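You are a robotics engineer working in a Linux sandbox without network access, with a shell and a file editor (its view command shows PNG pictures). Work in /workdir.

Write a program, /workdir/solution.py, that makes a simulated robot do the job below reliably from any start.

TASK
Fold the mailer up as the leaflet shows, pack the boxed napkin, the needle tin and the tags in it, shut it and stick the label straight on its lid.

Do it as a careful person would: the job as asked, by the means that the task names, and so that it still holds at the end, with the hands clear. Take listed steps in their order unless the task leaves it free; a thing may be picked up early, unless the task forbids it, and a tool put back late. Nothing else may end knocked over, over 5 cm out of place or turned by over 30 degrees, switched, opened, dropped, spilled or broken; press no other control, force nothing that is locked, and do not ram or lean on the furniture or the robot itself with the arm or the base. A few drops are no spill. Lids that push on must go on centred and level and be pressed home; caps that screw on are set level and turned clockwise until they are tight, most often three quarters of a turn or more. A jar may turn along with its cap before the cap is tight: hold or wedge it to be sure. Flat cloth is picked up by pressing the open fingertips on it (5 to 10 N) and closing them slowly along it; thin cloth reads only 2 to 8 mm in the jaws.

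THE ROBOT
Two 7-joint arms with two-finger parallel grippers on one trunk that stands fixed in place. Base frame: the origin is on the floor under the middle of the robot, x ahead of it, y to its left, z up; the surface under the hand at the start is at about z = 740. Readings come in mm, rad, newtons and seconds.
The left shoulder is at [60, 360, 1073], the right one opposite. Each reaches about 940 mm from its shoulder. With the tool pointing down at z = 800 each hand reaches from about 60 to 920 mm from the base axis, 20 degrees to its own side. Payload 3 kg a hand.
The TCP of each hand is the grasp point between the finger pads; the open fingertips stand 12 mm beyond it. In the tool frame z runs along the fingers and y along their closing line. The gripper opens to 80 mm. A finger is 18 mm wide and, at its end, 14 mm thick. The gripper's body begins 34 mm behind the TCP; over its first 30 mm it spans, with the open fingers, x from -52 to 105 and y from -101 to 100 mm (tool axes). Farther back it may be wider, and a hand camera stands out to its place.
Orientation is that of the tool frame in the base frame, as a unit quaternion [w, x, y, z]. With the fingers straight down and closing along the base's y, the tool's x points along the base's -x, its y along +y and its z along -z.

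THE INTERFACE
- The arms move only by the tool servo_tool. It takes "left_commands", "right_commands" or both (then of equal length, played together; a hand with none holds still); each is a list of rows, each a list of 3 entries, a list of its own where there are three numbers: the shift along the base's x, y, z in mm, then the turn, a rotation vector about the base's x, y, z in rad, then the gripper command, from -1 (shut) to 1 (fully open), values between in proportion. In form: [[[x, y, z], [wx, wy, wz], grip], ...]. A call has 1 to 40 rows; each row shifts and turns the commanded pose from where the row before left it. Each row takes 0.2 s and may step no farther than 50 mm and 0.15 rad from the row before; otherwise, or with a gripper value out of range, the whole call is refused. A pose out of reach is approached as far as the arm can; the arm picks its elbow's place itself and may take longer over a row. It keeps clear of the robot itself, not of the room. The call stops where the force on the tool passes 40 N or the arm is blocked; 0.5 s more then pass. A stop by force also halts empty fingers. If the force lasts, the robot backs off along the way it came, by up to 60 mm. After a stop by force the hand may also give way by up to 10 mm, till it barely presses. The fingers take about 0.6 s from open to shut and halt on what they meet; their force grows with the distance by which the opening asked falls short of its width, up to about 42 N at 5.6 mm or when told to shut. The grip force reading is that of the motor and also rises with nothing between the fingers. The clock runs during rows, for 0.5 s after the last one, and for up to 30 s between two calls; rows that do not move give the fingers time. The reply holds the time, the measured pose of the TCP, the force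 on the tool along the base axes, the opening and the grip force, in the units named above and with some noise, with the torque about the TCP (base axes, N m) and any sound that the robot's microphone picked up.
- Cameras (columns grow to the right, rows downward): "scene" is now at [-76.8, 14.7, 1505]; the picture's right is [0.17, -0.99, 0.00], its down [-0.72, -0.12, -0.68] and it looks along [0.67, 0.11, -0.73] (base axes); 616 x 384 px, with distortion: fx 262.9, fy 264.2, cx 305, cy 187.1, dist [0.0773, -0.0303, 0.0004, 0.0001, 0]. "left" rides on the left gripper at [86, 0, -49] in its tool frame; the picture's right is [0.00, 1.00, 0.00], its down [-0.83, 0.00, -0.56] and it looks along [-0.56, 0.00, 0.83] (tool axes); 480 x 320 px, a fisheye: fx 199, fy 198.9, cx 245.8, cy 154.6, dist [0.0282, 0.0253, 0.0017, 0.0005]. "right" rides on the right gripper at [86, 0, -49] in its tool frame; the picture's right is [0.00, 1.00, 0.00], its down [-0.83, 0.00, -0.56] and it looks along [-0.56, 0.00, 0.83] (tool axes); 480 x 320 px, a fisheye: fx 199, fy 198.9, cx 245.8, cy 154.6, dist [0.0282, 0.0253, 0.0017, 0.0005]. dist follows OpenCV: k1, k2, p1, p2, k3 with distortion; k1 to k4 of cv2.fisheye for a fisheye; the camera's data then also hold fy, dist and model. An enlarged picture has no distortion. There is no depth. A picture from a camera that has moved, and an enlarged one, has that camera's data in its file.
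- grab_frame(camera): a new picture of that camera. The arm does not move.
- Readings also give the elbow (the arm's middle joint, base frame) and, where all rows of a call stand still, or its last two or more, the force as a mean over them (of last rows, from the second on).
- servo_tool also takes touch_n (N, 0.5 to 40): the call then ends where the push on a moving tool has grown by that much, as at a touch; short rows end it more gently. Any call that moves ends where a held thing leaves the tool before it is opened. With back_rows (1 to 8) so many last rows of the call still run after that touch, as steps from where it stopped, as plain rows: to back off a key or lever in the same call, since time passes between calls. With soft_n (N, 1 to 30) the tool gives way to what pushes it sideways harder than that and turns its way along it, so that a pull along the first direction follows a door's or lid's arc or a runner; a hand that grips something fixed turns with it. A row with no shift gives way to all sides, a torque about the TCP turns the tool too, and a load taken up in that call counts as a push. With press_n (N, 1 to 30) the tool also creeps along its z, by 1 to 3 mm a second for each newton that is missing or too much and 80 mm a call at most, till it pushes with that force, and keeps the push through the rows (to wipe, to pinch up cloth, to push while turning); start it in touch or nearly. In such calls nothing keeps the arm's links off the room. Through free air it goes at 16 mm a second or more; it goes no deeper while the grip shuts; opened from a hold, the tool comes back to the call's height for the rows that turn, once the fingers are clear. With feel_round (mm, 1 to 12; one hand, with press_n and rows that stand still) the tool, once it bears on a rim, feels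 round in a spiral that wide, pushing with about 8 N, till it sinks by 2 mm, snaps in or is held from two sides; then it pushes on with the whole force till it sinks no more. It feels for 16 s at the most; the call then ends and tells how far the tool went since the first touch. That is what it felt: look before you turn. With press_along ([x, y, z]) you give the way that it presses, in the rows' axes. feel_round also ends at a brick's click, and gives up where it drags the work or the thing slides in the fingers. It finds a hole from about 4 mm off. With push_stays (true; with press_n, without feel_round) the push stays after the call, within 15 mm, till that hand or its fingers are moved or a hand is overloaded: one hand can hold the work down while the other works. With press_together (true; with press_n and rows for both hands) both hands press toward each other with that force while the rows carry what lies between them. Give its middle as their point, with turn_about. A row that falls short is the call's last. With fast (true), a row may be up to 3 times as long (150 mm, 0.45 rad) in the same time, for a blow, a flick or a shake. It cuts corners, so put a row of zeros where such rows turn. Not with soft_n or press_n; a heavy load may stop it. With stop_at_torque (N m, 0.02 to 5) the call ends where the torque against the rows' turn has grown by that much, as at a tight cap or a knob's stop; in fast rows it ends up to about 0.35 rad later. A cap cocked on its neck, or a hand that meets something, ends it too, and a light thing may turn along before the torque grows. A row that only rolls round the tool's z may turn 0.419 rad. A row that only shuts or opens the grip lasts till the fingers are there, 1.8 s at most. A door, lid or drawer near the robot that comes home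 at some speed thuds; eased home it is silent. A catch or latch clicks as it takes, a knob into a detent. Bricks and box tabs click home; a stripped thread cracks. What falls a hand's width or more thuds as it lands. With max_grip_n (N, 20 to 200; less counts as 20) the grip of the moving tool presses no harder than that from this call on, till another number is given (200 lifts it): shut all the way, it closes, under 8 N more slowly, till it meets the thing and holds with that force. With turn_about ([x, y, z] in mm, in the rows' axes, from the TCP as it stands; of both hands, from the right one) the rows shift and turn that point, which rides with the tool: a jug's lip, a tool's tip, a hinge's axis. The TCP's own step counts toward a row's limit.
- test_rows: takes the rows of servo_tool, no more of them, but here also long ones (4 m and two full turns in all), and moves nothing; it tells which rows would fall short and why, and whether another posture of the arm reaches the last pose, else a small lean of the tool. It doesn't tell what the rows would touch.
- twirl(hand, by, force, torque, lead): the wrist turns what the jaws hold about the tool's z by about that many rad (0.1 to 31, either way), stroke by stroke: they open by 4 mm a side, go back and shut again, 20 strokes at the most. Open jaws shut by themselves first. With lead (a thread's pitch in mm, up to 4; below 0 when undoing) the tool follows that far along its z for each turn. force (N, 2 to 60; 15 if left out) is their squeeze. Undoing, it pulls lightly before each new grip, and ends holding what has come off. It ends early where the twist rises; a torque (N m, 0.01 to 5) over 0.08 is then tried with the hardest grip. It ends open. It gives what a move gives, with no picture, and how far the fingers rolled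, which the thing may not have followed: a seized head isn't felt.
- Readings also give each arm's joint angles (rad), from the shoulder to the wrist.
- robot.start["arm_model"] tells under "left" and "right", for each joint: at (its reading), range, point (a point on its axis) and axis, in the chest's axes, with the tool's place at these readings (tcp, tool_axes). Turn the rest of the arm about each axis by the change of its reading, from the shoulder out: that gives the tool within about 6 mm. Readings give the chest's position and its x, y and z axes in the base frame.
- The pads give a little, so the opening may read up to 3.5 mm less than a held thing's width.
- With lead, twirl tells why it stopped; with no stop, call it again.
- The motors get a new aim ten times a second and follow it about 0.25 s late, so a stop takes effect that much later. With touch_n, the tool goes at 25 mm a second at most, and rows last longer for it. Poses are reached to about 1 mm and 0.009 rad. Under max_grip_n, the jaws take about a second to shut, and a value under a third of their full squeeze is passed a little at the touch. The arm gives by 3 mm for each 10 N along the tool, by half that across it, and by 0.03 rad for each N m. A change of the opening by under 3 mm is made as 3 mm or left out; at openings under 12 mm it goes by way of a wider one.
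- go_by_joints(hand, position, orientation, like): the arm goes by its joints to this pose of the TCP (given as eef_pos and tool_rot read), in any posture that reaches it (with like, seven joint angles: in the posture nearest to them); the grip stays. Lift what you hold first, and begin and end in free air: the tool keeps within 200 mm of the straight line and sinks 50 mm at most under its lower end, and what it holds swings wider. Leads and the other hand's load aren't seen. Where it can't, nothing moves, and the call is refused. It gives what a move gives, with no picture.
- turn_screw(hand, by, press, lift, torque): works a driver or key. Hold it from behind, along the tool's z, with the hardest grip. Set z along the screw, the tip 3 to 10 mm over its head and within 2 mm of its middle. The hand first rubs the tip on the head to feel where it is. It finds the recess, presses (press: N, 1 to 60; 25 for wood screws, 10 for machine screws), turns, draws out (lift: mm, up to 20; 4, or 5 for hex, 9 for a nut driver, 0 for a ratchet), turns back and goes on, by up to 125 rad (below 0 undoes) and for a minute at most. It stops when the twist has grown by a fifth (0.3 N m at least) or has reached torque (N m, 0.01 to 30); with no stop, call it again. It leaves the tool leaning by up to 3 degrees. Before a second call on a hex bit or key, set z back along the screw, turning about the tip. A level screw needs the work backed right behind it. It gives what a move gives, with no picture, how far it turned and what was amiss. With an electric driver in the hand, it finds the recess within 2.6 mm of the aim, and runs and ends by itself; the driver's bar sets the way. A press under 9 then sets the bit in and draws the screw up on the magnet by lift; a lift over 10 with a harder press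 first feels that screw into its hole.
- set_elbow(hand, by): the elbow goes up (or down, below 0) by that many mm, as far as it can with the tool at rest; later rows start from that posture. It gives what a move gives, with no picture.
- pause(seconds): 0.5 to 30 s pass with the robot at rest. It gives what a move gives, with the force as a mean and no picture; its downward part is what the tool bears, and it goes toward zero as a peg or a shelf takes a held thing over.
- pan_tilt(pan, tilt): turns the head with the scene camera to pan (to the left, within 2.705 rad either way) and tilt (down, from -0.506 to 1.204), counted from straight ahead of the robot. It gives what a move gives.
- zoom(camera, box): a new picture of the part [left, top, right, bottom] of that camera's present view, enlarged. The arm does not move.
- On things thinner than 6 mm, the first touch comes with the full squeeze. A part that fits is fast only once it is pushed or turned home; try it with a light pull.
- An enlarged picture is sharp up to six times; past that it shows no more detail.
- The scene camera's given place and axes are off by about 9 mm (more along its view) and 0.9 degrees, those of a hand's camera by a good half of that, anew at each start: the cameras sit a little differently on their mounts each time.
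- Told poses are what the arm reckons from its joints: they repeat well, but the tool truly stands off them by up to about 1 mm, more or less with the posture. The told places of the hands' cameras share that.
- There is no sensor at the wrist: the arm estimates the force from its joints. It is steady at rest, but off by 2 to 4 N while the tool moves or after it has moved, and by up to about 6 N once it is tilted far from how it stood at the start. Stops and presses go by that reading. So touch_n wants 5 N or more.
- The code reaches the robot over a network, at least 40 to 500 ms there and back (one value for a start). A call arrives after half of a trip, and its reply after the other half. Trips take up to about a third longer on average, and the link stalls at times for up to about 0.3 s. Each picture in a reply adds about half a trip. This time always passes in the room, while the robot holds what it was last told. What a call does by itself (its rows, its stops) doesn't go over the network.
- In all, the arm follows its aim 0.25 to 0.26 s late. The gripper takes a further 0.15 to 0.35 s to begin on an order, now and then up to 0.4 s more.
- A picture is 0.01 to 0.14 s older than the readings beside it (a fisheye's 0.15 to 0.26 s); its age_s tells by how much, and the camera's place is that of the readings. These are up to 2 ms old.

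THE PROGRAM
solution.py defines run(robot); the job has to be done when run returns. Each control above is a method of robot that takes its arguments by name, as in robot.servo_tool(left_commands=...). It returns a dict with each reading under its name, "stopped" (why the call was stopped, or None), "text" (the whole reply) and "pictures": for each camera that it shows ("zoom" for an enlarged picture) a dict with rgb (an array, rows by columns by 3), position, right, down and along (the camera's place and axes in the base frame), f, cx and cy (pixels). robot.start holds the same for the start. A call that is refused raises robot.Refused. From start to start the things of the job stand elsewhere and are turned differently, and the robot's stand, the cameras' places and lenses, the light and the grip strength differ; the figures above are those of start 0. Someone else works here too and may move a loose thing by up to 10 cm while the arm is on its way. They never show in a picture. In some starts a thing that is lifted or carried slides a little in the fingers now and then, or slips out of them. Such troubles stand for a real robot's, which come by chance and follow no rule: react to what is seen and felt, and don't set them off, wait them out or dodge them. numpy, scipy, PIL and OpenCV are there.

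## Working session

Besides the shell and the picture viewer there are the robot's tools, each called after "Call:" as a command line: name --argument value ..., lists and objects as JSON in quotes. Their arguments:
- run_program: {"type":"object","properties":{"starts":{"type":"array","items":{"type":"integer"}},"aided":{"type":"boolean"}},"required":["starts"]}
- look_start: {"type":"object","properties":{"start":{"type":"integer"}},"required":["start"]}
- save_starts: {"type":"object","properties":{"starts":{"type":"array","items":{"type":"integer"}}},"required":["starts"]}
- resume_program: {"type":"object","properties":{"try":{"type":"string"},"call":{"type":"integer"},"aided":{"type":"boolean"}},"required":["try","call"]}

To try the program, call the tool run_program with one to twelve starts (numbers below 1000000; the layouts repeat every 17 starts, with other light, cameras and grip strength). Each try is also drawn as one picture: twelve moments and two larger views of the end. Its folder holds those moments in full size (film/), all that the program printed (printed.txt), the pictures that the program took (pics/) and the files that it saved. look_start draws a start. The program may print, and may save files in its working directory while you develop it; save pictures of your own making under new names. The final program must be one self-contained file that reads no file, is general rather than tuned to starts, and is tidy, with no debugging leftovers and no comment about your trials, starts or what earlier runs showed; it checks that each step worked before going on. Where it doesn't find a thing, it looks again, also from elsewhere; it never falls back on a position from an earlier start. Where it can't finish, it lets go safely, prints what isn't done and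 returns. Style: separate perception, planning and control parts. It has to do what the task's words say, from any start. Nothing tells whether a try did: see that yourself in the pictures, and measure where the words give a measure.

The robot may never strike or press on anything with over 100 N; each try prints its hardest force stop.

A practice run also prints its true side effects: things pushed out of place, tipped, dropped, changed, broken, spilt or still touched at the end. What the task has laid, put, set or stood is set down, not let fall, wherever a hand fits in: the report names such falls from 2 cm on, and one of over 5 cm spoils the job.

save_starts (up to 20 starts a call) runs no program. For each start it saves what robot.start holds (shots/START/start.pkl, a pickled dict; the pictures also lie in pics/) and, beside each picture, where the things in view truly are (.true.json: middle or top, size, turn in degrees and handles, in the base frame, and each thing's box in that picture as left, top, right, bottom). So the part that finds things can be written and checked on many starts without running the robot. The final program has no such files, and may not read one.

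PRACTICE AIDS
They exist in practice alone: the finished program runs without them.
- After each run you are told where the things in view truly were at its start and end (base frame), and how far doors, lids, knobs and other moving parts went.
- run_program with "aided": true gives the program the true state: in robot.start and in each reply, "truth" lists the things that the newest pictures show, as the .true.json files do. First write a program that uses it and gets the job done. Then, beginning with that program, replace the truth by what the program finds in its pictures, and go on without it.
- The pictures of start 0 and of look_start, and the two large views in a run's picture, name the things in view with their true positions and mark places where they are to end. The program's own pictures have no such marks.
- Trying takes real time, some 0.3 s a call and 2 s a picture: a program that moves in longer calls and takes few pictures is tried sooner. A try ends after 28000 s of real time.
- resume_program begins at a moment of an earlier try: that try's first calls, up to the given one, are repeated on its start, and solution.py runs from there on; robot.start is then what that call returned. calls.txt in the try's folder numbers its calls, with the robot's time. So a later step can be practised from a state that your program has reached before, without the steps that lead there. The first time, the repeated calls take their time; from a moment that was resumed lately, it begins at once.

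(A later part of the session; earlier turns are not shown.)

```bash
cd /workdir; cat lib.py; echo ------; cat ops.py; echo -----; cat solution.py
```

```text
import numpy as np, cv2, json, os, pickle, re
from scipy.spatial.transform import Rotation as Rot
np.set_printoptions(precision=1,suppress=True,linewidth=200)
rad=np.radians
def R_of(q): return Rot.from_quat([q[1],q[2],q[3],q[0]]).as_matrix()
def rx(d): return Rot.from_euler('x',d,degrees=True).as_matrix()
def ry(d): return Rot.from_euler('y',d,degrees=True).as_matrix()
def rz(d): return Rot.from_euler('z',d,degrees=True).as_matrix()
def project(c,P):
    d=np.asarray(P,float)-c['position']
    x,y,z=d@c['right'],d@c['down'],d@c['along']
    fy=c.get('fy',c['f'])
    if c.get('model')=='fisheye':
        r=np.hypot(x,y); th=np.arctan2(r,z); k=c['dist']
        td=th*(1+k[0]*th**2+k[1]*th**4+k[2]*th**6+k[3]*th**8); s=td/np.maximum(r,1e-9)
        a,b=x*s,y*s
    else:
        a,b=x/z,y/z
        if c.get('model')=='radial':
            k1,k2,p1,p2,k3=c['dist']; r2=a*a+b*b; m=1+k1*r2+k2*r2**2+k3*r2**3
            a,b=a*m+2*p1*a*b+p2*(r2+2*a*a), b*m+p1*(r2+2*b*b)+2*p2*a*b
    return np.stack([c['f']*a+c['cx'],fy*b+c['cy']],-1)
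def I(v): return '('+','.join('%d'%round(x) for x in v)+')'
def G(w): return w/40-1
# tool in mailer frame. spin 0: camera on the -Y side, fingers close along X.
DOWN=np.array([[0,-1,0],[-1,0,0],[0,0,-1.]])
def tool(spin=0,lx=0,ly=0):
    """lx: body leans toward +X, ly: toward +Y (deg)"""
    return rx(-ly)@ry(lx)@rz(spin)@DOWN
SHORT={'mailer front wall':'F','mailer back wall':'B','mailer lid':'Lid','mailer tuck flap':'Tuck'}
for s in ('left','right'):
    for a,b in (('outer wall','O'),('wall top','T'),('inner wall','I'),('front ear','fe'),('back ear','be'),('lid wing','W')):
        SHORT[f'mailer {s} {a}']=s[0]+b
PIV={'F':(0,-51.5),'B':(0,51.5),'Lid':(0,116.5),'Tuck':(0,216.4)}
for sg,k in ((-1,'l'),(1,'r')):
    for n,(x,y) in {'O':(88.2,0),'T':(153.4,0),'I':(160.2,0),'fe':(85,-84.7),'be':(85,84.7),'W':(76.8,165)}.items(): PIV[k+n]=(sg*x,y)
class Dev:
    def __init__(s,robot):
        s.r=robot; s.st=robot.start; s.T={}; s.cam={}
        s.cmd={}; s.grip={}
        s.note(s.st)
        for h in ('left','right'):
            s.cmd[h]=s.meas(h); w=s.st[h+'_grip_width']; s.grip[h]=1.0 if w>78 else (-1.0 if w<5 else G(w))
        s.o=np.zeros(3); s.A=np.eye(3); s.n=0; s.strict=True; s.stage=None
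        if s.st['time']>0 and os.path.exists(s.key()): s.cmd,s.grip,s.o,s.A,s.T,s.stage=pickle.load(open(s.key(),'rb'))
    def key(s): return '/workdir/state/%.0f_%.0f_%.0f.pkl'%(s.st['time'],*[np.sum(s.st[h+'_eef_pos'])/3 for h in ('left','right')])
    def mark(s,name):
        s.pause(0.5); s.stage=name; pickle.dump((s.cmd,s.grip,s.o,s.A,s.T,name),open(s.key(),'wb')); print('== mark',name,'t=%.1f'%s.st['time'],s.angles())
    def note(s,r):
        if 'left_eef_pos' in r: s.st=r
        for k,v in r.get('pictures',{}).items(): s.cam[k]=v
        s.fresh=[]
        for t in r.get('truth') or []: s.T[t['name']]=t; s.fresh.append(t['name'])
        return r
    def frame(s,c=None,yaw=None):
        if c is None:
            m=s.T['mailer']; c=m['centre']; yaw=m['yaw']
            src=[(0,0)];dst=[c[:2]]
            for n in s.fresh:
                k=SHORT.get(n)
                if k in PIV and (k in ('F','B','lO','rO') or all(abs(s.T[x].get('now',0))<1 for x in s.fresh)): src.append(PIV[k]); dst.append(s.T[n]['pivot'][:2])
            if len(src)>3:
                a=np.array(src,float)@[1,1j]; b=np.array(dst,float)@[1,1j]; q=np.sum(np.conj(a-a.mean())*(b-b.mean()))+np.exp(1j*rad(yaw))*3000; q/=abs(q)
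                o=b.mean()-q*a.mean(); c=[o.real,o.imag]; yaw=np.degrees(np.angle(q))
            s.fr=(np.array(c),round(yaw,2))
        s.o=np.array([c[0],c[1],740.]); s.A=rz(yaw)
    def meas(s,h): return np.array(s.st[h+'_eef_pos'],float),R_of(s.st[h+'_tool_rot'])
    def W(s,p,R,off=(0,0,12)):
        """world TCP pose which puts the tool point off at p (mailer frame)"""
        Rw=s.A@R; return s.o+s.A@np.asarray(p,float)-Rw@np.asarray(off,float),Rw
    def tip(s,h,off=(0,0,12)):
        p,R=s.meas(h); return s.A.T@(p+R@np.asarray(off,float)-s.o)
    def F(s,h): return s.A.T@np.array(s.st[h+'_ft_force'])
    def path(s,wps,step,ang):
        """absolute poses for each row, hands in step"""
        cur={h:s.cmd[h]+(s.grip[h],) for h in wps}; out={h:[] for h in wps}
        for i in range(max(len(v) for v in wps.values())):
            seg={}
            for h,v in wps.items():
                p,R,g=cur[h]; w=v[min(i,len(v)-1)]; g1=w[2] if len(w)>2 and w[2] is not None else g
                seg[h]=(w[0]-p,Rot.from_matrix(w[1]@R.T).as_rotvec(),g1-g)
            n=max(int(max(np.linalg.norm(d)/step,np.linalg.norm(v)/ang)-1e-6)+1 for d,v,_ in seg.values())
            for h,(d,v,dg) in seg.items():
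                p,R,g=cur[h]; out[h]+=[(p+d*k/n,Rot.from_rotvec(v*k/n).as_matrix()@R,g+dg*k/n) for k in range(1,n+1)]; cur[h]=out[h][-1]
        return out
    def play(s,P,**kw):
        rows={}
        for h,v in P.items():
            p,R=s.cmd[h]; rows[h+'_commands']=L=[]
            for p1,R1,g in v: L.append([list(p1-p),list(Rot.from_matrix(R1@R.T).as_rotvec()),float(np.clip(g,-1,1))]); p,R=p1,R1
            s.cmd[h]=(p,R); s.grip[h]=v[-1][2]
        r=s.note(s.r.servo_tool(**rows,**kw)); s.n+=1
        extra=[l.replace('out of reach, approached as far as the arm can','OOR').replace('(the readings are from after the stop); the commanded pose is now the measured one','')[:200] for l in r['text'].split('\n') if not l.startswith(('time','left_','right_','chest','head pan','left joints allow','right joints allow','stops so far'))]
        if extra: print('    !',extra)
        if not r['stopped'] and not kw:
            with open('/workdir/state/log.jsonl','a') as f: f.write(json.dumps({h:[np.asarray(x).tolist() for x in (s.cmd[h][0],s.cmd[h][1],*s.meas(h),r[h+'_ft_force'],r[h+'_wrist_torque'],r[h+'_joint angles'])] for h in ('left','right')})+'\n')
        return r
    def go(s,left=None,right=None,step=40,ang=0.14,say=None,tries=2,**kw):
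        P=s.path({h:w if isinstance(w,list) else [w] for h,w in (('left',left),('right',right)) if w is not None},step,ang)
        N=len(next(iter(P.values()))); i=0
        while i<N:
            before={h:s.cmd[h]+(s.grip[h],) for h in s.cmd}
            r=s.play({h:v[i:i+40] for h,v in P.items()},**kw)
            if 'press_n' in kw or 'out of reach' in r['text']:
                for h in P: s.cmd[h]=s.meas(h)
            if not r['stopped']: i+=40; continue
            for h in s.cmd: s.cmd[h]=s.meas(h)
            m=re.search(r'stopped in row (\d+)',r['text'])
            if 'touch_n' in kw or not tries or not m or 'force' not in r['text']: break
            tries-=1; i=max(i,i+int(m[1])-2)
            for h in P: s.grip[h]=P[h][i][2]
            for h in sorted(s.cmd,key=lambda h:h in P):
                w=P[h][i] if h in P else before[h]
                if np.linalg.norm(w[0]-s.cmd[h][0])<25: s.play({k:v[:40] for k,v in s.path({h:[w]},1.2,ang).items()})
            if s.st['stopped']:
                for h in s.cmd: s.cmd[h]=s.meas(h)
                break
        if say is not None: s.show(say,list(P))
        if s.strict and max(np.linalg.norm(s.meas(h)[0]-s.cmd[h][0]) for h in P)>16: s.show('BLOCKED'); s.snap(); raise SystemExit
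        if s.strict and ((s.st['stopped'] and 'touch_n' not in kw) or 'out of reach' in r['text']):
            s.show('ABORT'); s.snap(); raise SystemExit
        return r
    def jgo(s,h,ps,say=None):
        p,R=ps[:2]; m=1 if h=='left' else -1
        q1=-m*np.arctan2(p[1]-m*360,p[0]-60); psi=np.arctan2(-R[1,0],-R[0,0]); q7=q1+m*psi
        q7=(q7+0.785+np.pi)%(2*np.pi)-np.pi-0.785
        x,y,z,w=Rot.from_matrix(R).as_quat()
        r=s.note(s.r.go_by_joints(hand=h,position=[float(v) for v in p],orientation=[w,x,y,z],like=[q1,0.3,0,2.1,0,0.9,q7]))
        s.cmd[h]=(np.array(p),R)
        if say or r['stopped']: print('  jgo',h,'t=%.0f'%r['time'],np.round(r[h+'_joint angles'],2).tolist(),I(s.meas(h)[0]-p),r['stopped'])
    def show(s,say='',hands=('left','right')):
        t=f"{say:8s} t={s.st['time']:.0f}"
        for h in hands: t+=f" | {h[0]} lag{I(s.A.T@(s.meas(h)[0]-s.cmd[h][0]))} F{I(s.F(h))} w{s.st[h+'_grip_width']:.0f}"
        print(t,'|',s.angles())
    def angles(s):
        t=' '.join(f"{SHORT[n]}={s.T[n]['now']:.0f}" for n in sorted(s.fresh,key=lambda n:SHORT.get(n,'')) if n in SHORT and abs(s.T[n]['now'])>1.4)
        if 'mailer' in s.fresh:
            m=s.T['mailer']; t+=f" M{I(s.A.T@(np.array(m['centre'])-s.o))} y{m['yaw']:.0f} t{m['tilt']}"
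        return t
    def snap(s,say='',at=(0,0,30),r=170,cam='scene'):
        if cam not in s.cam or cam!='scene': s.note(s.r.grab_frame(camera=cam))
        c=s.cam[cam]; P=s.o+s.A@np.asarray(at,float); u=project(c,P); k=c['f']*r/np.linalg.norm(P-c['position'])
        H,W=c['rgb'].shape[:2]; kx=k*(1.6 if cam=='scene' else 1)
        box=[int(max(0,u[0]-kx)),int(max(0,u[1]-k)),int(min(W,u[0]+kx)),int(min(H,u[1]+k))]
        s.note(s.r.zoom(camera=cam,box=box)); print(f'  snap {say}:',s.angles())
    def look(s,cam,say=''):
        s.note(s.r.grab_frame(camera=cam)); print(f'  look {say}:',s.angles())
    def pause(s,t,say=None):
        s.note(s.r.pause(seconds=t))
        if say is not None: s.show(say)
------
from lib import *
sin=lambda a:np.sin(rad(a)); cos=lambda a:np.cos(rad(a))
def up(ps,h): return (ps[0]+[0,0,h],)+tuple(ps[1:])
def sh(d,ps,v): return (ps[0]+d.A@np.asarray(v,float),)+tuple(ps[1:])
def lift(d,h,dz,g=None): p,R=d.cmd[h]; return (p+[0,0,dz],R,g)
def hold_pose(d,p,spin,lx=0,ly=0,w=40):
    """fingertips' lowest edge at p"""
    R=tool(spin,lx,ly); return d.W(p,R,(8.7*np.sign(-R[2,0]) if abs(R[2,0])>0.02 else 0,0,12))+(G(w),)
class Flap:
    """c: crease point, out: azimuth of the flap's outward direction"""
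    def __init__(s,d,c,out,L,w,spin=0): s.d=d; s.c=np.array([*c,0.]); s.Q=rz(out+90); s.L=L; s.w=w; s.spin=spin
    def pose(s,y,z,lean,edge=1):
        R=tool(s.spin,0,-lean); return s.d.W(s.c+s.Q@[0,y,z],s.Q@R,(-8.7*edge*cos(s.spin),0,12))+(G(s.w),)
    def edge(s,a,push=0,deep=0,dz=0): return s.pose(-s.L*cos(a)-1.5*sin(a)+push,1.5-1.5*cos(a)+s.L*sin(a)-deep+dz,-1.5)
    def face(s,a,r,lean,dz=0):
        n=1.5+8.7*abs(sin(a+lean)); return s.pose(-r*cos(a)-n*sin(a),1.5+r*sin(a)-n*cos(a)+dz,lean,0)
    def ring(s,a,dr): return s.pose(-(s.L+dr)*cos(a),(s.L+dr)*sin(a),-1.5)
    def shank(s,a,deep,lean,push):
        y=-s.L*cos(a)-1.5*sin(a)+push; z=1.5-1.5*cos(a)+s.L*sin(a)
        return s.pose(y+deep*sin(lean),max(z-deep*cos(lean),1+17.4*sin(lean)),lean)
    def raise_(s,h,N=12,lean=0):
        d=s.d; low=lambda:d.tip(h,(-8.7,0,12))[2]; out=s.Q@[0,-1,0]
        d.go(**{h:s.edge(0,-9,0,-2)},step=1.5); z0=low()
        d.go(**{h:[s.edge(0,-9,0,z0+1.5),s.edge(0,-3.5,0,z0+1)]},step=1.5); z1=low(); z=z0+1+(z0+0.7-z1); f0=d.F(h)@out
        d.go(**{h:s.edge(0,4,0,z)},step=1); f1=d.F(h)@out; push=4+np.clip((N-f1)/2.4,-1,5)
        print(f'  z0 {z0:.1f} z1 {z1:.1f} z2 {low():.1f} f0 {f0:.0f} f1 {f1:.0f} push {push:.1f}')
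        for top in (28,50):
            d.go(**{h:s.edge(0,push,0,z)},step=1,say='push' if top<50 else None)
            d.go(**{h:[s.edge(a,push*min(1,1.3-a/60),0,z) for a in np.linspace(0,top,top//4)[1:]]},step=8,say=str(top))
            d.go(**{h:[s.ring(a,8) for a in np.linspace(top,6,4)]},step=15)
            if top<50: d.go(**{h:[s.edge(0,-8,0,z),s.edge(0,-3.5,0,z)]},step=2)
        d.go(**{h:[s.shank(20,18,lean,-6)]+[s.shank(a,18,lean,0.5) for a in range(20,77,5)]},step=8,say='75')
    def over(s,h,end,r,lean,start=80,lean0=0):
        s.d.go(**{h:[s.face(a,np.interp(a,[80,130],[s.L-18,r]),np.interp(a,[80,125],[lean0,lean])) for a in np.linspace(start,end,int((end-start)/7)+2)]},step=8,say=f'{end}')
def run_stages(robot,stages,stop=None):
    d=Dev(robot); names=[n for n,_ in stages]
    if d.stage is None: d.frame()
    try:
        for n,f in stages[names.index(d.stage)+1 if d.stage else 0:]:
            f(d); d.mark(n)
            if n==stop: break
        d.snap()
    except SystemExit: pass
HAND={-1:'left',1:'right'}
def inner(d,sg):
    """fold the inner wall of side sg; the other hand holds the base"""
    d.frame(); h,o=HAND[sg],HAND[-sg]
    H=hold_pose(d,[55,0,3],90,25,0,50) if sg<0 else hold_pose(d,[-15,0,3],-90,-8,0,50); f=Flap(d,(sg*158,0),90-90*sg,65.5,44)
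    d.jgo(h,f.edge(0,-9,0,130),1); d.jgo(o,up(H,130),1)
    d.go(**{o:up(H,12),h:f.edge(0,-9,0,12)})
    d.go(**{o:[up(H,0),sh(d,H,(0,-2,-8))],h:f.edge(0,-9,0,3)},step=1.5,say='down')
    f.raise_(h); ln=20 if sg>0 else 0; f.over(h,170,42,ln); d.pause(5)
    d.go(**{h:[f.face(a,45,ln) for a in (150,130,110,90,75)]+[up(f.face(70,45,ln),80)]},step=12,say='back')
    d.go(**{o:[lift(d,o,15),lift(d,o,140)]},step=15,say='free')
def grab(d,sg):
    d.frame(); h=HAND[sg]; P=lambda z,w:d.W([sg*159.5,0,z],tool(0))+(G(w),)
    d.go(**{h:[P(110,50),P(36,50)]}); d.go(**{h:[P(36,0)]*4},say='pinch')
    if d.st[h+'_grip_width']<0.8: raise SystemExit
def carry(d,h,x,y,yaw):
    p,R=d.cmd[h]; p=d.A.T@(p-d.o); R=d.A.T@R; o=d.o[:2].copy(); y0=np.degrees(np.arctan2(d.A[1,0],d.A[0,0])); wp=[]
    for t in np.linspace(0,1,8)[1:]:
        d.frame(o+(np.array([x,y])-o)*t,y0+(yaw-y0)*t); wp.append(d.W(p,R,(0,0,0)))
    d.go(**{h:wp},step=15,ang=0.06,say='carried')
    d.go(**{h:[lift(d,h,0,G(50))]*2+[lift(d,h,130)]},say='let go')
def move(d,x,y,yaw):
    d.go(right=(np.array([450,-50,950.]),d.cmd['right'][1]))
    d.frame(); d.jgo('left',d.W([-159.5,0,150],tool(0))); grab(d,-1); carry(d,'left',x,y,yaw)
def wings(d):
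    d.frame(); H=hold_pose(d,[-45,175,3],-90,-25,0,40); f=Flap(d,(77,175),0,56,2)
    d.go(left=[up(H,130),up(H,12)],right=[f.edge(0,-9,0,130),f.edge(0,-9,0,12)])
    d.go(left=[up(H,0),sh(d,H,(0,-3,-7))],right=f.edge(0,-9,0,3),step=1.5,say='down')
    f.raise_('right'); f.over('right',170,38,25); d.go(right=f.face(175,38,25,-8),step=2,say='press')
    f=Flap(d,(-77,175),180,56,2)
    d.go(left=[lift(d,'left',15),f.edge(0,-8,0,60),f.edge(0,-9,0,12)]); d.go(left=f.edge(0,-9,0,3),step=1.5,say='down')
    f.raise_('left'); f.over('left',170,38,25); d.pause(12,'held')
    g=Flap(d,(77,175),0,56,2)
    d.go(left=[f.face(a,40,25) for a in (150,130,110,90,75)],right=[g.face(a,40,25) for a in (150,130,110,90,75)],step=10)
    d.go(left=lift(d,'left',90),right=lift(d,'right',90),say='free')
def tuck(d):
    d.frame(); H=hold_pose(d,[0,138,3],0,0,-25,50); f=Flap(d,(0,216.4),90,59.6,44)
    d.jgo('left',f.edge(0,-9,0,130)); d.jgo('right',up(H,130))
    d.go(right=up(H,12),left=f.edge(0,-9,0,12))
    d.go(right=[up(H,0),sh(d,H,(0,-3,-11))],left=f.edge(0,-9,0,3),step=1.5,say='down')
    f.raise_('left',12,22); f.over('left',122,40,25,80,20); d.pause(8)
    d.go(left=[f.face(a,42,25) for a in (100,80,60)]+[up(f.face(50,45,25),80)],step=10,say='back')
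    d.go(right=[lift(d,'right',15),lift(d,'right',140)],step=15,say='free')
def front(d):
    d.frame(); H=hold_pose(d,[0,38,3],-180,0,25,50); f=Flap(d,(0,-51.5),-90,65,44)
    d.jgo('right',f.edge(0,-9,0,130)); d.jgo('left',up(H,130))
    d.go(left=up(H,12),right=f.edge(0,-9,0,12))
    d.go(left=[up(H,0),sh(d,H,(-2,-3,-8))],right=f.edge(0,-9,0,3),step=1.5,say='down')
    f.raise_('right',13,22); f.over('right',150,46,28,80,22); d.go(right=sh(d,f.face(154,46,28,-6),(0,-4,0)),step=2,say='press')
    d.go(left=[lift(d,'left',15),lift(d,'left',110)],say='alone')
def zpose(d,B,L,s=50,h=25,X=-77,w=0):
    c=np.array([X,51.5+65*cos(B),1.5+65*sin(B)]); Q=rx(B+L)
    return d.W(c+Q@[0,s,h],Q@tool(-180),(0,0,0))+(G(w),)
def back(d):
    d.frame(); Z=lambda B,L,**k:zpose(d,B,L,**k)
    d.jgo('left',Z(0,0,h=110,X=-72,w=50)); d.go(left=[Z(0,0,h=110,X=-72,w=50),Z(0,0,h=32,X=-72,w=50)],step=20)
    d.go(left=Z(0,0,h=22,X=-74,w=50),step=1,say='seat')
    d.go(left=[Z(0,0,h=22,X=-74)]*4,say='pinch')
    Z=lambda B,L:zpose(d,B,L,h=22)
    path=lambda *P:[Z(*(np.array(a)+(np.array(b)-a)*t)) for a,b in zip(P,P[1:]) for t in np.linspace(0,1,7)[1:]]
    d.go(left=path((0,0),(22,0),(35,-45),(65,-72)),step=4,ang=0.05,say='65'); d.go(left=path((65,-72),(34,-42)),step=6,say='relax')
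    f=Flap(d,(0,-51.5),-90,65,44); g=Flap(d,(-25,-51.5),-90,65,44)
    d.go(right=[f.face(a,46,28) for a in (150,130,110,90,75)],step=6,say='F free')
    d.go(right=[g.pose(-14,12,30),g.pose(-2.5,12,30)],step=3,say='stop')
    for a,b in (((34,-42),(95,-98)),((95,-98),(130,-122)),((130,-122),(160,-145))): d.go(left=path(a,b),step=4,ang=0.05,say=str(b))
    d.pause(12,'held')
    d.go(left=path((160,-145),(130,-122),(94,-88)),step=6,ang=0.05,say='back'); p,R=d.cmd['left']
    d.go(left=[(p,R,G(40))]*2+[(p-R[:,2]*70,R)],step=15,say='free')
    d.go(right=[g.pose(-20,12,30),g.pose(-40,130,30)])

def slide(d,h,x,y,yaw):
    p,R=d.cmd[h]; p=d.A.T@(p-d.o); R=d.A.T@R; o=d.o[:2].copy(); y0=np.degrees(np.arctan2(d.A[1,0],d.A[0,0])); wp=[]
    for t in np.linspace(0,1,8)[1:]:
        d.frame(o+(np.array([x,y])-o)*t,y0+(yaw-y0)*t); wp.append(d.W(p,R,(0,0,0)))
    d.go(**{h:wp},step=15,ang=0.06,say='carried')
def ear_poses(W,sx,sy,z=38,r=32):
    w=62 if sy>0 else 32
    c=np.array([sx*85,sy*51.5,z]); u=lambda e:np.array([sx*cos(e),-sy*sin(e),0]); n=lambda e:np.array([sx*sin(e),sy*cos(e),0])
    P=lambda e,off=1.5,w=w if sy>0 else 16:W(c+r*u(e)+(off-w/2)*n(e),tool(sx*sy*(90-e)))+(G(w),)
    def Q(e):
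        k=np.interp(e,[90,130,172],[r-8.7,r-4,r-2]); p=c+k*u(e)+1.5*n(e)
        return W(p+[-sx*w/2,-sy*8.7,0],tool(0))+(G(w),)
    return P,Q
def ear(d,sx,sy,erect=False):
    h=HAND[sx]; P,Q=ear_poses(d.W,sx,sy)
    d.jgo(h,up(P(0,50,76),90),1); d.go(**{h:[up(P(0,50,76),85),P(0,50,76)]},step=20)
    d.go(**{h:[P(0,o,w) for o,w in ((42,68),(34,62),(26,62 if sy>0 else 46),(18,62 if sy>0 else 32))]+[P(0,10),P(0)]},step=5,say='0')
    d.go(**{h:[P(e) for e in range(10,91,10)]},ang=0.1,say='90')
    d.go(**{h:[Q(90)]*2+[Q(e) for e in range(98,180,8)]+[sh(d,Q(176),(0,sy*7,0))]},step=4,say='176'); d.pause(6)
    d.go(**{h:[Q(e) for e in (170,150,130,110,90)]},step=10,say='free')
    if erect:
        c=np.array([0,51.5,1.5]); v=np.array([sx*80,-21.5,36])
        E=lambda a,w:d.W(c+rx(a)@v,tool(0,0,8-a*0.6))+(G(w),)
        d.go(**{h:[E(0,40),E(0,20)]+[E(0,0)]*4},step=8,say='pinch'); d.go(**{h:[E(a,0) for a in (7,14,21,27)]},step=3,say='erect'); d.pause(4)
        d.go(**{h:[E(24,0),E(24,30),E(24,30),E(24,30)]},say='open')
    d.go(**{h:lift(d,h,90)},step=20)
def hold_inner(d,sg):
    d.frame(); d.jgo(HAND[sg],d.W([sg*159.5,0,150],tool(0))); grab(d,sg)
def lean_inner(d,sg,a):
    d.go(**{HAND[sg]:[up(d.W(np.array([sg*159.5,0,1.5])+34.5*np.array([sg*sin(k),0,cos(k)]),tool(0,sg*k,0)),-4*k/12) for k in (a/2,a)]},ang=0.07,step=3)
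def let_go(d,h,w=40,dz=110):
    p,R=d.cmd[h]; d.go(**{h:[(p,R,G(w))]*3+[(p-R[:,2]*45,R),(p-R[:,2]*45+[0,0,dz-45],R)]},step=20,say='let go')
def ears_r(d):
    d.go(right=(np.array([450,-50,950.]),d.cmd['right'][1]))
    hold_inner(d,-1); slide(d,'left',500,215,-65); lean_inner(d,-1,12); d.frame()
    ear(d,1,1); ear(d,1,-1); lean_inner(d,-1,-0.1); let_go(d,'left')
def ears_l(d):
    hold_inner(d,1); slide(d,'right',500,230,-105); lean_inner(d,1,12); d.frame()
    ear(d,-1,1,True); ear(d,-1,-1); lean_inner(d,1,-0.1); slide(d,'right',500,215,-90); let_go(d,'right')
def side_poses(W,sg,Y=6):
    corner=lambda a:np.array([88.2+72.1*cos(a),1.5+72.1*sin(a)])
    def pinch(a,lean,w=0,k=36):
        u,z=corner(a)+k*np.array([-sin(lean),cos(lean)]); return W([sg*u,22,z],tool(0,-sg*lean,0))+(G(w),)
    def outer(u,z,lean,w):
        """outer finger's pad edge at (u,z)"""
        return W([sg*u,Y,z],tool(0,sg*lean,0),(0,-sg*w/2,12))+(G(w),)
    def sweep(a,lean,off=0,w=80,deep=10):
        u,z=corner(a)+1.5*np.array([cos(a)+sin(a),sin(a)-cos(a)])+[off,0]-deep*np.array([sin(lean),cos(lean)]); return outer(u,z,lean,w)
    return pinch,outer,sweep
def front_hold(W,sg,w=0,lean=34,z=46,a=90,X=48,back=0):
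    Q=rx(90-a); R=Q@tool(sg*90,-sg*lean,0); return W(np.array([0,-51.5,1.5])+Q@np.array([-sg*X,0,z-1.5])-back*R[:,2],R)+(G(w),)
def side(d,sg):
    d.frame(); h,o=HAND[sg],HAND[-sg]; pinch,outer,sweep=side_poses(d.W,sg); H=lambda **k:front_hold(d.W,sg,**k)
    d.jgo(h,up(pinch(0,0,50),100),1); d.jgo(o,H(w=50,a=82,back=90),1)
    d.go(**{o:[H(w=50,a=82,back=80),H(w=50,a=82)],h:[up(pinch(0,0,50),90),pinch(0,0,50)]},step=20)
    d.go(**{h:[pinch(0,0)]*4},say='pinch')
    d.go(**{o:[H(w=30,a=84),H(w=20,a=86),H(w=10,a=88)]+[H(a=91)]*3+[up(H(a=91),-3)]},step=2,say='hold')
    d.go(**{h:[pinch(a,min(0,(40-a)*0.6)) for a in range(8,89,8)]},step=5,ang=0.07,say='up'); d.pause(8)
    d.go(**{h:[pinch(72,-15),pinch(54,0)]},step=5,ang=0.06,say='back')
    d.go(**{h:[pinch(54,0,w) for w in (20,40,40,40)]+[pinch(54,0,40,85)]},step=15,say='off')
    B=lambda u,z,w=62:outer(u+14+w,z,0,w)
    d.go(**{h:[B(165,140),B(165,98)]},step=20,say='behind')
    d.go(**{h:[B(110,100),B(60,100),B(42,92),B(32,78)]},step=6,say='32')
    d.go(**{h:[B(31,60),B(31,50,52),B(31,40,46),B(31,29,45)]},step=4,say='down')
def lock(d,sg):
    d.frame(); h,o=HAND[sg],HAND[-sg]; pinch,outer,sweep=side_poses(d.W,sg)
    d.go(**{h:[outer(90,29,2,w) for w in np.linspace(45,15,7)]+[outer(90,29,2,15)]*2},say='15')
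    C=lambda u,z,lean,w:d.W([sg*u,6,z],tool(0,sg*lean,0),(0,0,-34))+(G(w),)
    for z,l in ((65,2),(65,-9),(62,-9),(59,-9),(56,-9),(53,-9)): d.go(**{h:[C(84,z,l,15)]},step=1,ang=0.02,say=f'{z} {l}')
    d.go(**{h:[C(84,70,-5,15)]},step=2,say='up')
    d.go(**{h:[C(84,72,0,w) for w in (26,26,26)]+[C(87,150,0,26)]},step=15,say='free')
    let_go(d,o)
-----
import sys; sys.path.insert(0,'/workdir')
from ops import *
def run(robot):
    run_stages(robot,[('handle',lambda d:inner(d,-1)),('poseA',lambda d:move(d,500,210,-90)),('rinner',lambda d:inner(d,1)),('wings',wings),
      ('poseB',lambda d:move(d,500,220,-35)),('tuck',tuck),('front',front),('back',back),('ears_r',ears_r),('ears_l',ears_l),('side_r',lambda d:side(d,1)),('lock_r',lambda d:lock(d,1)),('side_l',lambda d:side(d,-1)),('lock_l',lambda d:lock(d,-1))])
```

```bash
cd /workdir; ls runs/067_start13 runs/067_start13/film runs/067_start13/pics | head -80; cat model.py | head -120; cat items.py; tail -5 runs/067_start13/calls.txt | cut -c1-300
```

```text
runs/067_start13:
calls.txt
film
film.png
pics
printed.txt
solution.py

runs/067_start13/film:
00_585s.png
01_585s.png
02_617s.png
03_617s.png
04_650s.png
05_650s.png
06_685s.png
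07_685s.png
08_700s.png
09_700s.png
10_701s.png
11_701s.png

runs/067_start13/pics:
292_scene.json
292_scene.png
293_zoom.json
293_zoom.png
"""offline model: arms (IK + spheres), hands (point clouds), card panels"""
import numpy as np, cv2
from lib import *
DH=[(0,333,0),(0,0,-90),(0,316,90),(82.5,0,90),(-82.5,384,-90),(0,0,90),(88,0,90)]
LO=np.array([-2.862,-1.728,-2.862,-3.037,-2.862,0.017,-2.862]); HI=np.array([2.862,1.728,2.862,-0.105,2.862,3.717,2.862])
J7={'left':-np.pi/4,'right':np.pi/4}
BASE={'left':np.array([60,360,740.]),'right':np.array([60,-360,740.])}
def std(q,h='left'):
    m=-1 if h=='left' else 1
    return np.array([m*q[0],q[1],m*q[2],-q[3],m*q[4],np.pi-q[5],m*q[6]+J7[h]])
RX=[rx(a) for _,_,a in DH]; TOOL={'left':rz(225),'right':rz(135)}
def Rz(t): c,s=np.cos(t),np.sin(t); return np.array([[c,-s,0],[s,c,0],[0,0,1.]])
def fk(h,q):
    p=BASE[h].copy(); R=np.eye(3); out=[]
    for (a,d,_),X,t in zip(DH,RX,q):
        p=p+R[:,0]*a; R=R@X@Rz(t); p=p+R[:,2]*d; out.append((p,R))
    return out,(p+R[:,2]*207,R@TOOL[h])
HOME={'left':std([0.007,-0.014,-0.003,2.222,0,0.934,0.005]),'right':std([0.209,-0.012,0.075,2.042,0.003,1.114,0.284],'right')}
def ik(h,q,p,R,n=12):
    q=q.copy()
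    for it in range(n):
        L,(tp,tR)=fk(h,q); e=np.r_[(p-tp)/300,Rot.from_matrix(R@tR.T).as_rotvec()]
        if np.abs(e).max()<5e-4: break
        J=np.array([np.r_[np.cross(Rj[:,2],tp-pj)/300,Rj[:,2]] for pj,Rj in L]).T; w=np.ones(7)
        for _ in range(3):
            Jw=J*w; dq=w*(Jw.T@np.linalg.solve(Jw@Jw.T+2e-3*np.eye(6),e)); bad=((q+dq>HI)|(q+dq<LO))&(w>0)
            if not bad.any(): break
            w[bad]=0
        q=np.clip(q+dq*min(1,0.3/np.abs(dq).max()),LO,HI)
    return q,np.linalg.norm(e[:3])*300+np.linalg.norm(e[3:])*100
def travel(h,q,wps):
    p,R=fk(h,q)[1]; worst=0; qs=[]
    for w in wps:
        v=Rot.from_matrix(w[1]@R.T).as_rotvec(); n=int(max(np.linalg.norm(w[0]-p)/50,np.linalg.norm(v)/0.2))+1
        for k in range(1,n+1):
            q,e=ik(h,q,p+(w[0]-p)*k/n,Rot.from_rotvec(v*k/n).as_matrix()@R); worst=max(worst,e)
        p,R=w[0],w[1]; qs.append(q)
    return q,worst
SPH={0:[(0,-80,0,58),(0,-30,0,58),(0,0,-120,58),(0,0,-170,58)],1:[(0,0,30,58),(0,0,80,58),(0,-120,0,58),(0,-170,0,58)],2:[(0,0,-60,50),(0,0,-100,58),(80,60,0,55),(80,20,0,55)],
 3:[(0,0,20,55),(0,0,60,55),(-80,95,0,58),(-80,60,0,55)],4:[(0,55,0,50),(0,80,0,48),(0,0,-220,58),(0,45,-180,45),(0,65,-130,40),(0,75,-90,42),(0,80,-50,44)],
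 5:[(0,0,0,50),(45,0,0,50),(88,35,0,46),(88,-10,0,46)],6:[(0,0,70,45),(20,40,80,25),(40,20,80,25),(40,60,85,20),(60,40,85,20)]}
def spheres(h,q):
    L,_=fk(h,q); return np.array([np.r_[L[i][0]+L[i][1]@np.array(s[:3],float),s[3]] for i in SPH for s in SPH[i]])
def hand_boxes(w):
    w=w/2; B={}
    for s,k in ((1,'+'),(-1,'-')):
        B['tip'+k]=(-8.7,8.7,*sorted((s*w,s*(w+14))),-6,12); B['fin'+k]=(-10,10,*sorted((s*(w+6),s*(w+20))),-15,-6); B['root'+k]=(-10.5,10.5,*sorted((s*(w+8),s*(w+25))),-34,-15)
    B['body']=(-23,23,-101,101,-50,-34); B['body2']=(-30,30,-101,101,-105,-50); B['bbox']=(-54,-28,-20,20,-84,-47); B['cam']=(77,110,-15,15,-85,-49); B['rod']=(30,80,-5,5,-100,-70); B['wrist']=(-40,40,-40,40,-220,-105)
    return B
def cloud(b,h=7):
    g=[np.linspace(b[2*i],b[2*i+1],max(2,int((b[2*i+1]-b[2*i])/h)+2)) for i in range(3)]
    P=np.stack(np.meshgrid(*g,indexing='ij'),-1); m=np.ones(P.shape[:3],bool); m[1:-1,1:-1,1:-1]=False
    return P[m]
def sd_box(b,P):
    b=np.array(b,float); q=np.abs(P-(b[0::2]+b[1::2])/2)-(b[1::2]-b[0::2])/2
    return np.linalg.norm(np.maximum(q,0),axis=-1)+np.minimum(q.max(-1),0)
_C={}
def hand_cloud(w):
    w=round(w)
    if w not in _C: _C[w]={k:cloud(b,4 if k[:3] in('tip','fin') else 9) for k,b in hand_boxes(w).items()}
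    return _C[w]
def panels(A):
    """A: crease angles by short name -> {name:(origin,R,polygon)} in the mailer frame"""
    g=lambda k:A.get(k,0); out={}
    def add(n,par,piv,ax,poly):
        o,R,_=out[par]; Q=Rot.from_rotvec(np.array(ax,float)*rad(g(n))).as_matrix(); pv=np.array([*piv,0.])
        out[n]=(o+R@(pv-Q@pv),R@Q,np.array(poly,float))
    out['base']=(np.array([0,0,1.5]),np.eye(3),np.array([(-88,-51.5),(88,-51.5),(88,51.5),(-88,51.5)]))
    add('F','base',(0,-51.5),(-1,0,0),[(-85,-116.5),(85,-116.5),(85,-51.5),(-85,-51.5)])
    add('B','base',(0,51.5),(1,0,0),[(-85,116.5),(85,116.5),(85,51.5),(-85,51.5)])
    add('Lid','B',(0,116.5),(1,0,0),[(-77,116.5),(77,116.5),(77,216.4),(-77,216.4)])
    add('Tuck','Lid',(0,216.4),(1,0,0),[(-73,216.4),(73,216.4),(73,256),(67,270),(53,276),(-53,276),(-67,270),(-73,256)])
    for s,k in ((-1,'l'),(1,'r')):
        ax=(0,-s,0); m=lambda P,t=1:[(s*x,t*y) for x,y in P]; ear=[(85,54),(132,54),(132,98),(108,113.5),(85,113.5)]
        add(k+'fe','F',(s*85,0),ax,m(ear,-1)); add(k+'be','B',(s*85,0),ax,m(ear))
        add(k+'W','Lid',(s*77,0),ax,m([(77,119),(110,135),(133,160),(133,190),(77,210)]))
        add(k+'O','base',(s*88.2,0),ax,m([(88.2,-52),(153.5,-52),(153.5,52),(88.2,52)]))
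        add(k+'T',k+'O',(s*153.5,0),ax,m([(153.5,-50),(160.3,-50),(160.3,50),(153.5,50)]))
        add(k+'I',k+'T',(s*160.3,0),ax,m([(160.3,-48),(223.5,-45),(223.5,45),(160.3,48)]))
    return out
def sd_panel(pan,P):
    o,R,poly=pan; q=(P-o)@R; a=poly; b=np.roll(poly,-1,0); e=b-a; n=np.stack([e[:,1],-e[:,0]],1); n/=np.linalg.norm(n,axis=1)[:,None]
    n*=np.sign(((a-poly.mean(0))*n).sum(1))[:,None]
    d2=(q[:,None,:2]*n-a*n).sum(-1).max(1); dz=np.abs(q[:,2])-1.5
    return np.hypot(np.maximum(d2,0),np.maximum(dz,0))+np.minimum(np.maximum(d2,dz),0)
def M(p,R,off=(0,0,12)): return np.asarray(p,float)-R@np.asarray(off,float),R
def near(pose,w,A,lim=8,skip=()):
    """hand parts near the card/table (mailer frame pose)"""
    p,R=pose[:2]; res={}; PN=panels(A)
    for k,C in hand_cloud(w).items():
        P=C@R.T+p; k=k.rstrip('2')
        for n,dv in [('table',P[:,2].min())]+[(n,sd_panel(pn,P).min()) for n,pn in PN.items()]:
            if dv<lim and n not in skip: res[k+'/'+n]=min(res.get(k+'/'+n,99),dv)
    return ' '.join(f'{k}:{v:.0f}' for k,v in res.items())
def hands_gap(a,wa,b,wb):
    best=(999,'')
    for k,C in hand_cloud(wa).items():
        P=(C@a[1].T+a[0]-b[0])@b[1]
        for n,bx in hand_boxes(wb).items(): best=min(best,(sd_box(bx,P).min(),k+'/'+n))
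    return best
def arms_gap(ql,qr):
    S={'left':spheres('left',ql),'right':spheres('right',qr)}; a,b=S['left'],S['right']
    g=(np.linalg.norm(a[:,None,:3]-b[None,:,:3],axis=-1)-a[:,None,3]-b[None,:,3]).min()
    for h,q,o in (('left',ql,'right'),('right',qr,'left')):
        p,R=fk(h,q)[1]; P=(S[o][:,:3]-p)@R
        for n,bx in hand_boxes(0).items():
            if n in('body2','cam','bbox'): g=min(g,(sd_box(bx,P)-S[o][:,3]).min())
    return g
class Place:
    def __init__(s,x,y,yaw): s.o=np.array([x,y,740.]); s.A=rz(yaw); s.q={h:HOME[h].copy() for h in HOME}; s.pose={}; s.w={}
    def w_(s,ps): return s.o+s.A@ps[0],s.A@ps[1]
    def go(s,h,*poses,w=None):
        s.q[h],e=travel(h,s.q[h],[s.w_(p) for p in poses]); s.pose[h]=poses[-1]
        if w is not None: s.w[h]=w
        s.w.setdefault(h,0); s.e=e; return e
    def lim(s,h): m=np.minimum(s.q[h]-LO,HI-s.q[h]); return f'j{m.argmin()+1}:{m.min():.2f}'
    def rep(s,say,h,A=None,**kw):
        t=f'{say:16s} {h[0]} err{s.e:.0f} {s.lim(h)} arms{arms_gap(s.q["left"],s.q["right"]):.0f}'
        if len(s.pose)==2: g=hands_gap(s.pose['left'],s.w['left'],s.pose['right'],s.w['right']); t+=f' hands{g[0]:.0f}({g[1]})'
        if A is not None: t+=' | '+near(s.pose[h],s.w[h],A,**kw)
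import json,glob,numpy as np
for s in range(17):
    T={}
    for f in glob.glob(f'/workdir/shots/{s}/pics/*.true.json'):
        J=json.load(open(f))
        for t in (J if isinstance(J,list) else J['things']): T[t['name']]=t
    b=T.get('order board')
    if not b: print(s,'no board',[k for k in T if 'mailer' not in k]); continue
    a=np.radians(b['yaw']); R=np.array([[np.cos(a),np.sin(a)],[-np.sin(a),np.cos(a)]])
    o=f"{s:2d} board({b['centre'][0]:.0f},{b['centre'][1]:.0f},{b['yaw']:.0f})"
    for n in ('boxed napkin','needle tin','tags','label','label feeder'):
        if n in T:
            p=R@(np.array(T[n]['centre'][:2])-b['centre'][:2]); o+=f" {n.split()[-1][:4]}({p[0]:.0f},{p[1]:.0f},{(T[n]['yaw']-b['yaw']+180)%360-180:.0f})"
    print(o)
    if s==13: print({n:{k:v for k,v in T[n].items() if k not in('box','name')} for n in T if 'mailer' not in n})
227 694.9 s servo_tool
228 698.6 s servo_tool
229 700.0 s pause
230 700.3 s grab_frame
231 701.0 s zoom
```

View /workdir/start0/pics/000_scene.png

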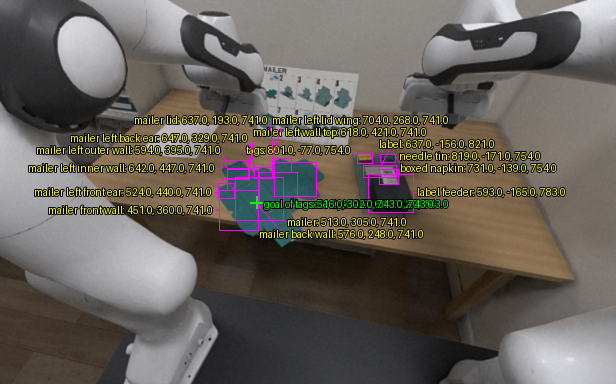

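View /workdir/runs/067_start13/pics/293_zoom.png

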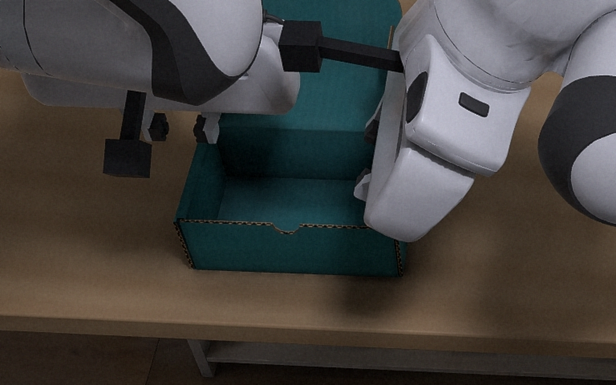

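```bash
cd /workdir; python3 items.py; cat sheet.py geo.py; ls shots/13 shots/13/pics; cat shots/13/pics/000_scene.true.json | head -c 1500
```

```text
0 no board ['boxed napkin', 'needle tin', 'tags', 'label', 'label feeder']
 1 board(551,-154,-54) napk(-1,-45,2) tin(-49,-125,-5) tags(47,-126,4) labe(1,50,0) feed(1,96,0)
 2 board(700,-154,177) napk(0,-45,2) tin(-47,-126,-5) tags(49,-125,4) labe(-1,50,0) feed(-1,96,0)
3 no board ['boxed napkin', 'needle tin', 'tags', 'label']
4 no board ['boxed napkin', 'needle tin', 'tags', 'label', 'label feeder']
 5 board(551,-236,-141) napk(-0,-45,2) tin(-47,-125,-5) tags(48,-125,4) labe(-0,50,0) feed(-1,96,0)
 6 board(598,-171,-175) napk(1,-45,2) tin(-47,-125,-5) tags(49,-125,4) labe(0,51,0) feed(-1,96,0)
7 no board ['boxed napkin', 'needle tin', 'tags', 'label']
 8 board(638,-143,97) napk(-0,-44,2) tin(-49,-125,-5) tags(47,-125,4) labe(-1,50,0) feed(-0,96,0)
9 no board ['boxed napkin', 'needle tin', 'tags', 'label', 'label feeder']
10 no board ['boxed napkin', 'needle tin', 'tags', 'label', 'label feeder']
11 board(604,-288,-90) napk(-0,-45,2) tin(-48,-125,-5) tags(48,-125,4) labe(0,50,0) feed(1,96,0)
12 board(622,-250,178) napk(-0,-45,2) tin(-49,-125,-5) tags(47,-125,4) labe(-1,50,0) feed(-0,96,0)
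13 board(589,-286,-110) napk(0,-45,2) tin(-48,-125,-5) tags(48,-125,4) labe(1,50,0) feed(0,96,0)
{'boxed napkin': {'centre': [547.0, -271.0, 754.0], 'size': [120.0, 50.0, 16.0], 'yaw': -108.0, 'tilt': 0, 'foot_top_z': [746.0, 762.0]}, 'needle tin': {'centre': [488.0, -198.0, 754.0], 'size': [55.0, 33.0, 16.0], 'yaw': -115.0, 'tilt': 0, 'foot_top_z': [746.0, 762.0]}, 'tags': {'centre': [455.0, -288.0, 754.0], 'size': [55.0, 38.0, 16.0], 'yaw': -106.0, 'tilt': 0, 'foot_top_z': [746.0, 762.0]}, 'label': {'centre': [636.0, -304.0, 821.0], 'size': [50.0, 75.0, 0.0], 'yaw': -110.0, 'tilt': 0, 'foot_top_z': [820.0, 822.0]}, 'label feeder': {'centre': [679.0, -319.0, 783.0], 'size': [120.0, 118.0, 75.0], 'yaw': -110.0, 'tilt': 0, 'foot_top_z': [746.0, 821.0]}, 'order board': {'centre': [589.0, -286.0, 743.0], 'size': [190.0, 320.0, 6.0], 'yaw': -110.0, 'tilt': 0, 'foot_top_z': [740.0, 746.0]}}
14 board(755,-110,19) napk(1,-45,2) tin(-48,-125,-5) tags(48,-124,4) labe(0,51,0) feed(0,96,0)
15 no board ['boxed napkin', 'needle tin', 'tags', 'label', 'label feeder']
16 board(529,-148,-115) napk(-0,-44,2) tin(-49,-124,-5) tags(47,-125,4) labe(0,51,0) feed(0,96,0)
import sys, cv2, numpy as np
def sheet(files,out,cols=3,w=480,rot=False,gain=1.0):
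    ims=[]
    for f in files:
        im=cv2.imread(f)
        if rot: im=im[::-1,::-1].copy()
        h=int(im.shape[0]*w/im.shape[1]); im=cv2.resize(im,(w,h),interpolation=cv2.INTER_AREA if w<im.shape[1] else cv2.INTER_CUBIC)
        im=np.clip(im*gain,0,255).astype(np.uint8)
        cv2.putText(im,f.split('/')[-1][:-4],(4,14),0,0.45,(0,255,255),1)
        ims.append(im)
    rows=[]
    for i in range(0,len(ims),cols):
        r=ims[i:i+cols]; H=max(x.shape[0] for x in r)
        r=[np.vstack([x,np.zeros((H-x.shape[0],w,3),np.uint8)]) for x in r]
        while len(r)<cols: r.append(np.zeros((H,w,3),np.uint8))
        rows.append(np.hstack(r))
    cv2.imwrite(out,np.vstack(rows))
if __name__=='__main__':
    import argparse
    a=argparse.ArgumentParser(); a.add_argument('files',nargs='+'); a.add_argument('-o',default='/workdir/view/s.png'); a.add_argument('-c',type=int,default=3); a.add_argument('-w',type=int,default=480); a.add_argument('-r',action='store_true'); a.add_argument('-g',type=float,default=1.0)
    a=a.parse_args(); sheet(a.files,a.o,a.c,a.w,a.r,a.g)
import json, cv2, numpy as np
def load(path):
    c=json.load(open(path[:-4]+'.json')); c['rgb']=cv2.imread(path)[:,:,::-1].copy()
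    for k in ('position','right','down','along'): c[k]=np.array(c[k],float)
    return c
def project(c,P):
    d=np.asarray(P,float)-c['position']
    x,y,z=d@c['right'],d@c['down'],d@c['along']
    fy=c.get('fy',c['f'])
    if c.get('model')=='fisheye':
        r=np.hypot(x,y); th=np.arctan2(r,z); k=c['dist']
        td=th*(1+k[0]*th**2+k[1]*th**4+k[2]*th**6+k[3]*th**8); s=td/np.maximum(r,1e-9)
        a,b=x*s,y*s
    else:
        a,b=x/z,y/z
        if c.get('model')=='radial':
            k1,k2,p1,p2,k3=c['dist']; r2=a*a+b*b; m=1+k1*r2+k2*r2**2+k3*r2**3
            a,b=a*m+2*p1*a*b+p2*(r2+2*a*a), b*m+p1*(r2+2*b*b)+2*p2*a*b
    return np.stack([c['f']*a+c['cx'],fy*b+c['cy']],-1)
def rectify(c,centre,yaw,xr,yr,z,s):
    X,Y=np.meshgrid(np.arange(xr[0],xr[1],1/s),np.arange(yr[1],yr[0],-1/s))
    ca,sa=np.cos(yaw),np.sin(yaw)
    P=np.stack([centre[0]+ca*X-sa*Y,centre[1]+sa*X+ca*Y,np.full_like(X,z)],-1)
    uv=project(c,P).astype(np.float32)
    return cv2.remap(c['rgb'],uv[...,0],uv[...,1],cv2.INTER_CUBIC)
shots/13:
pics
start.pkl

shots/13/pics:
000_left.json
000_left.png
000_left.true.json
000_right.json
000_right.png
000_right.true.json
000_scene.json
000_scene.png
000_scene.true.json
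{"time_s": 0.0, "things": [{"name": "mailer", "centre": [556.0, 215.0, 741.0], "size": [176.0, 103.0, 3.0], "yaw": -70.0, "tilt": 0, "foot_top_z": [740.0, 743.0], "box": [229, 169, 283, 201]}, {"name": "boxed napkin", "centre": [547.0, -271.0, 754.0], "size": [120.0, 50.0, 16.0], "yaw": -108.0, "tilt": 0, "foot_top_z": [746.0, 762.0], "box": [374, 180, 412, 200]}, {"name": "mailer inside", "top": [559.0, 216.0, 743.0], "size": [132.0, 76.0], "yaw": -70.0}, {"name": "needle tin", "centre": [488.0, -198.0, 754.0], "size": [55.0, 33.0, 16.0], "yaw": -115.0, "tilt": 0, "foot_top_z": [746.0, 762.0], "box": [364, 194, 383, 210]}, {"name": "tags", "centre": [455.0, -288.0, 754.0], "size": [55.0, 38.0, 16.0], "yaw": -106.0, "tilt": 0, "foot_top_z": [746.0, 762.0], "box": [392, 203, 412, 219]}, {"name": "label", "centre": [636.0, -304.0, 821.0], "size": [50.0, 75.0, 0.0], "yaw": -110.0, "tilt": 0, "foot_top_z": [820.0, 822.0], "box": [394, 149, 412, 167]}, {"name": "label feeder", "centre": [679.0, -319.0, 783.0], "size": [120.0, 118.0, 75.0], "yaw": -110.0, "tilt": 0, "foot_top_z": [746.0, 821.0], "box": [381, 136, 425, 177]}, {"name": "mailer back wall", "centre": [635.0, 243.0, 741.0], "moves": "turns", "axis": [0.34, -0.94, 0.0], "pivot": [604.0, 232.0, 741.0], "now": -0.0, "shut_open": [90.0, 0.0], "box": [227, 157, 276, 178]}, {"name": "order board", "centre": [589.0, -286.0, 743.0], "size": [190.0, 320.0, 6.0], "yaw": -110.0, "tilt": 0, "foot_top_z": [740.0, 746.0], "box": [356
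```

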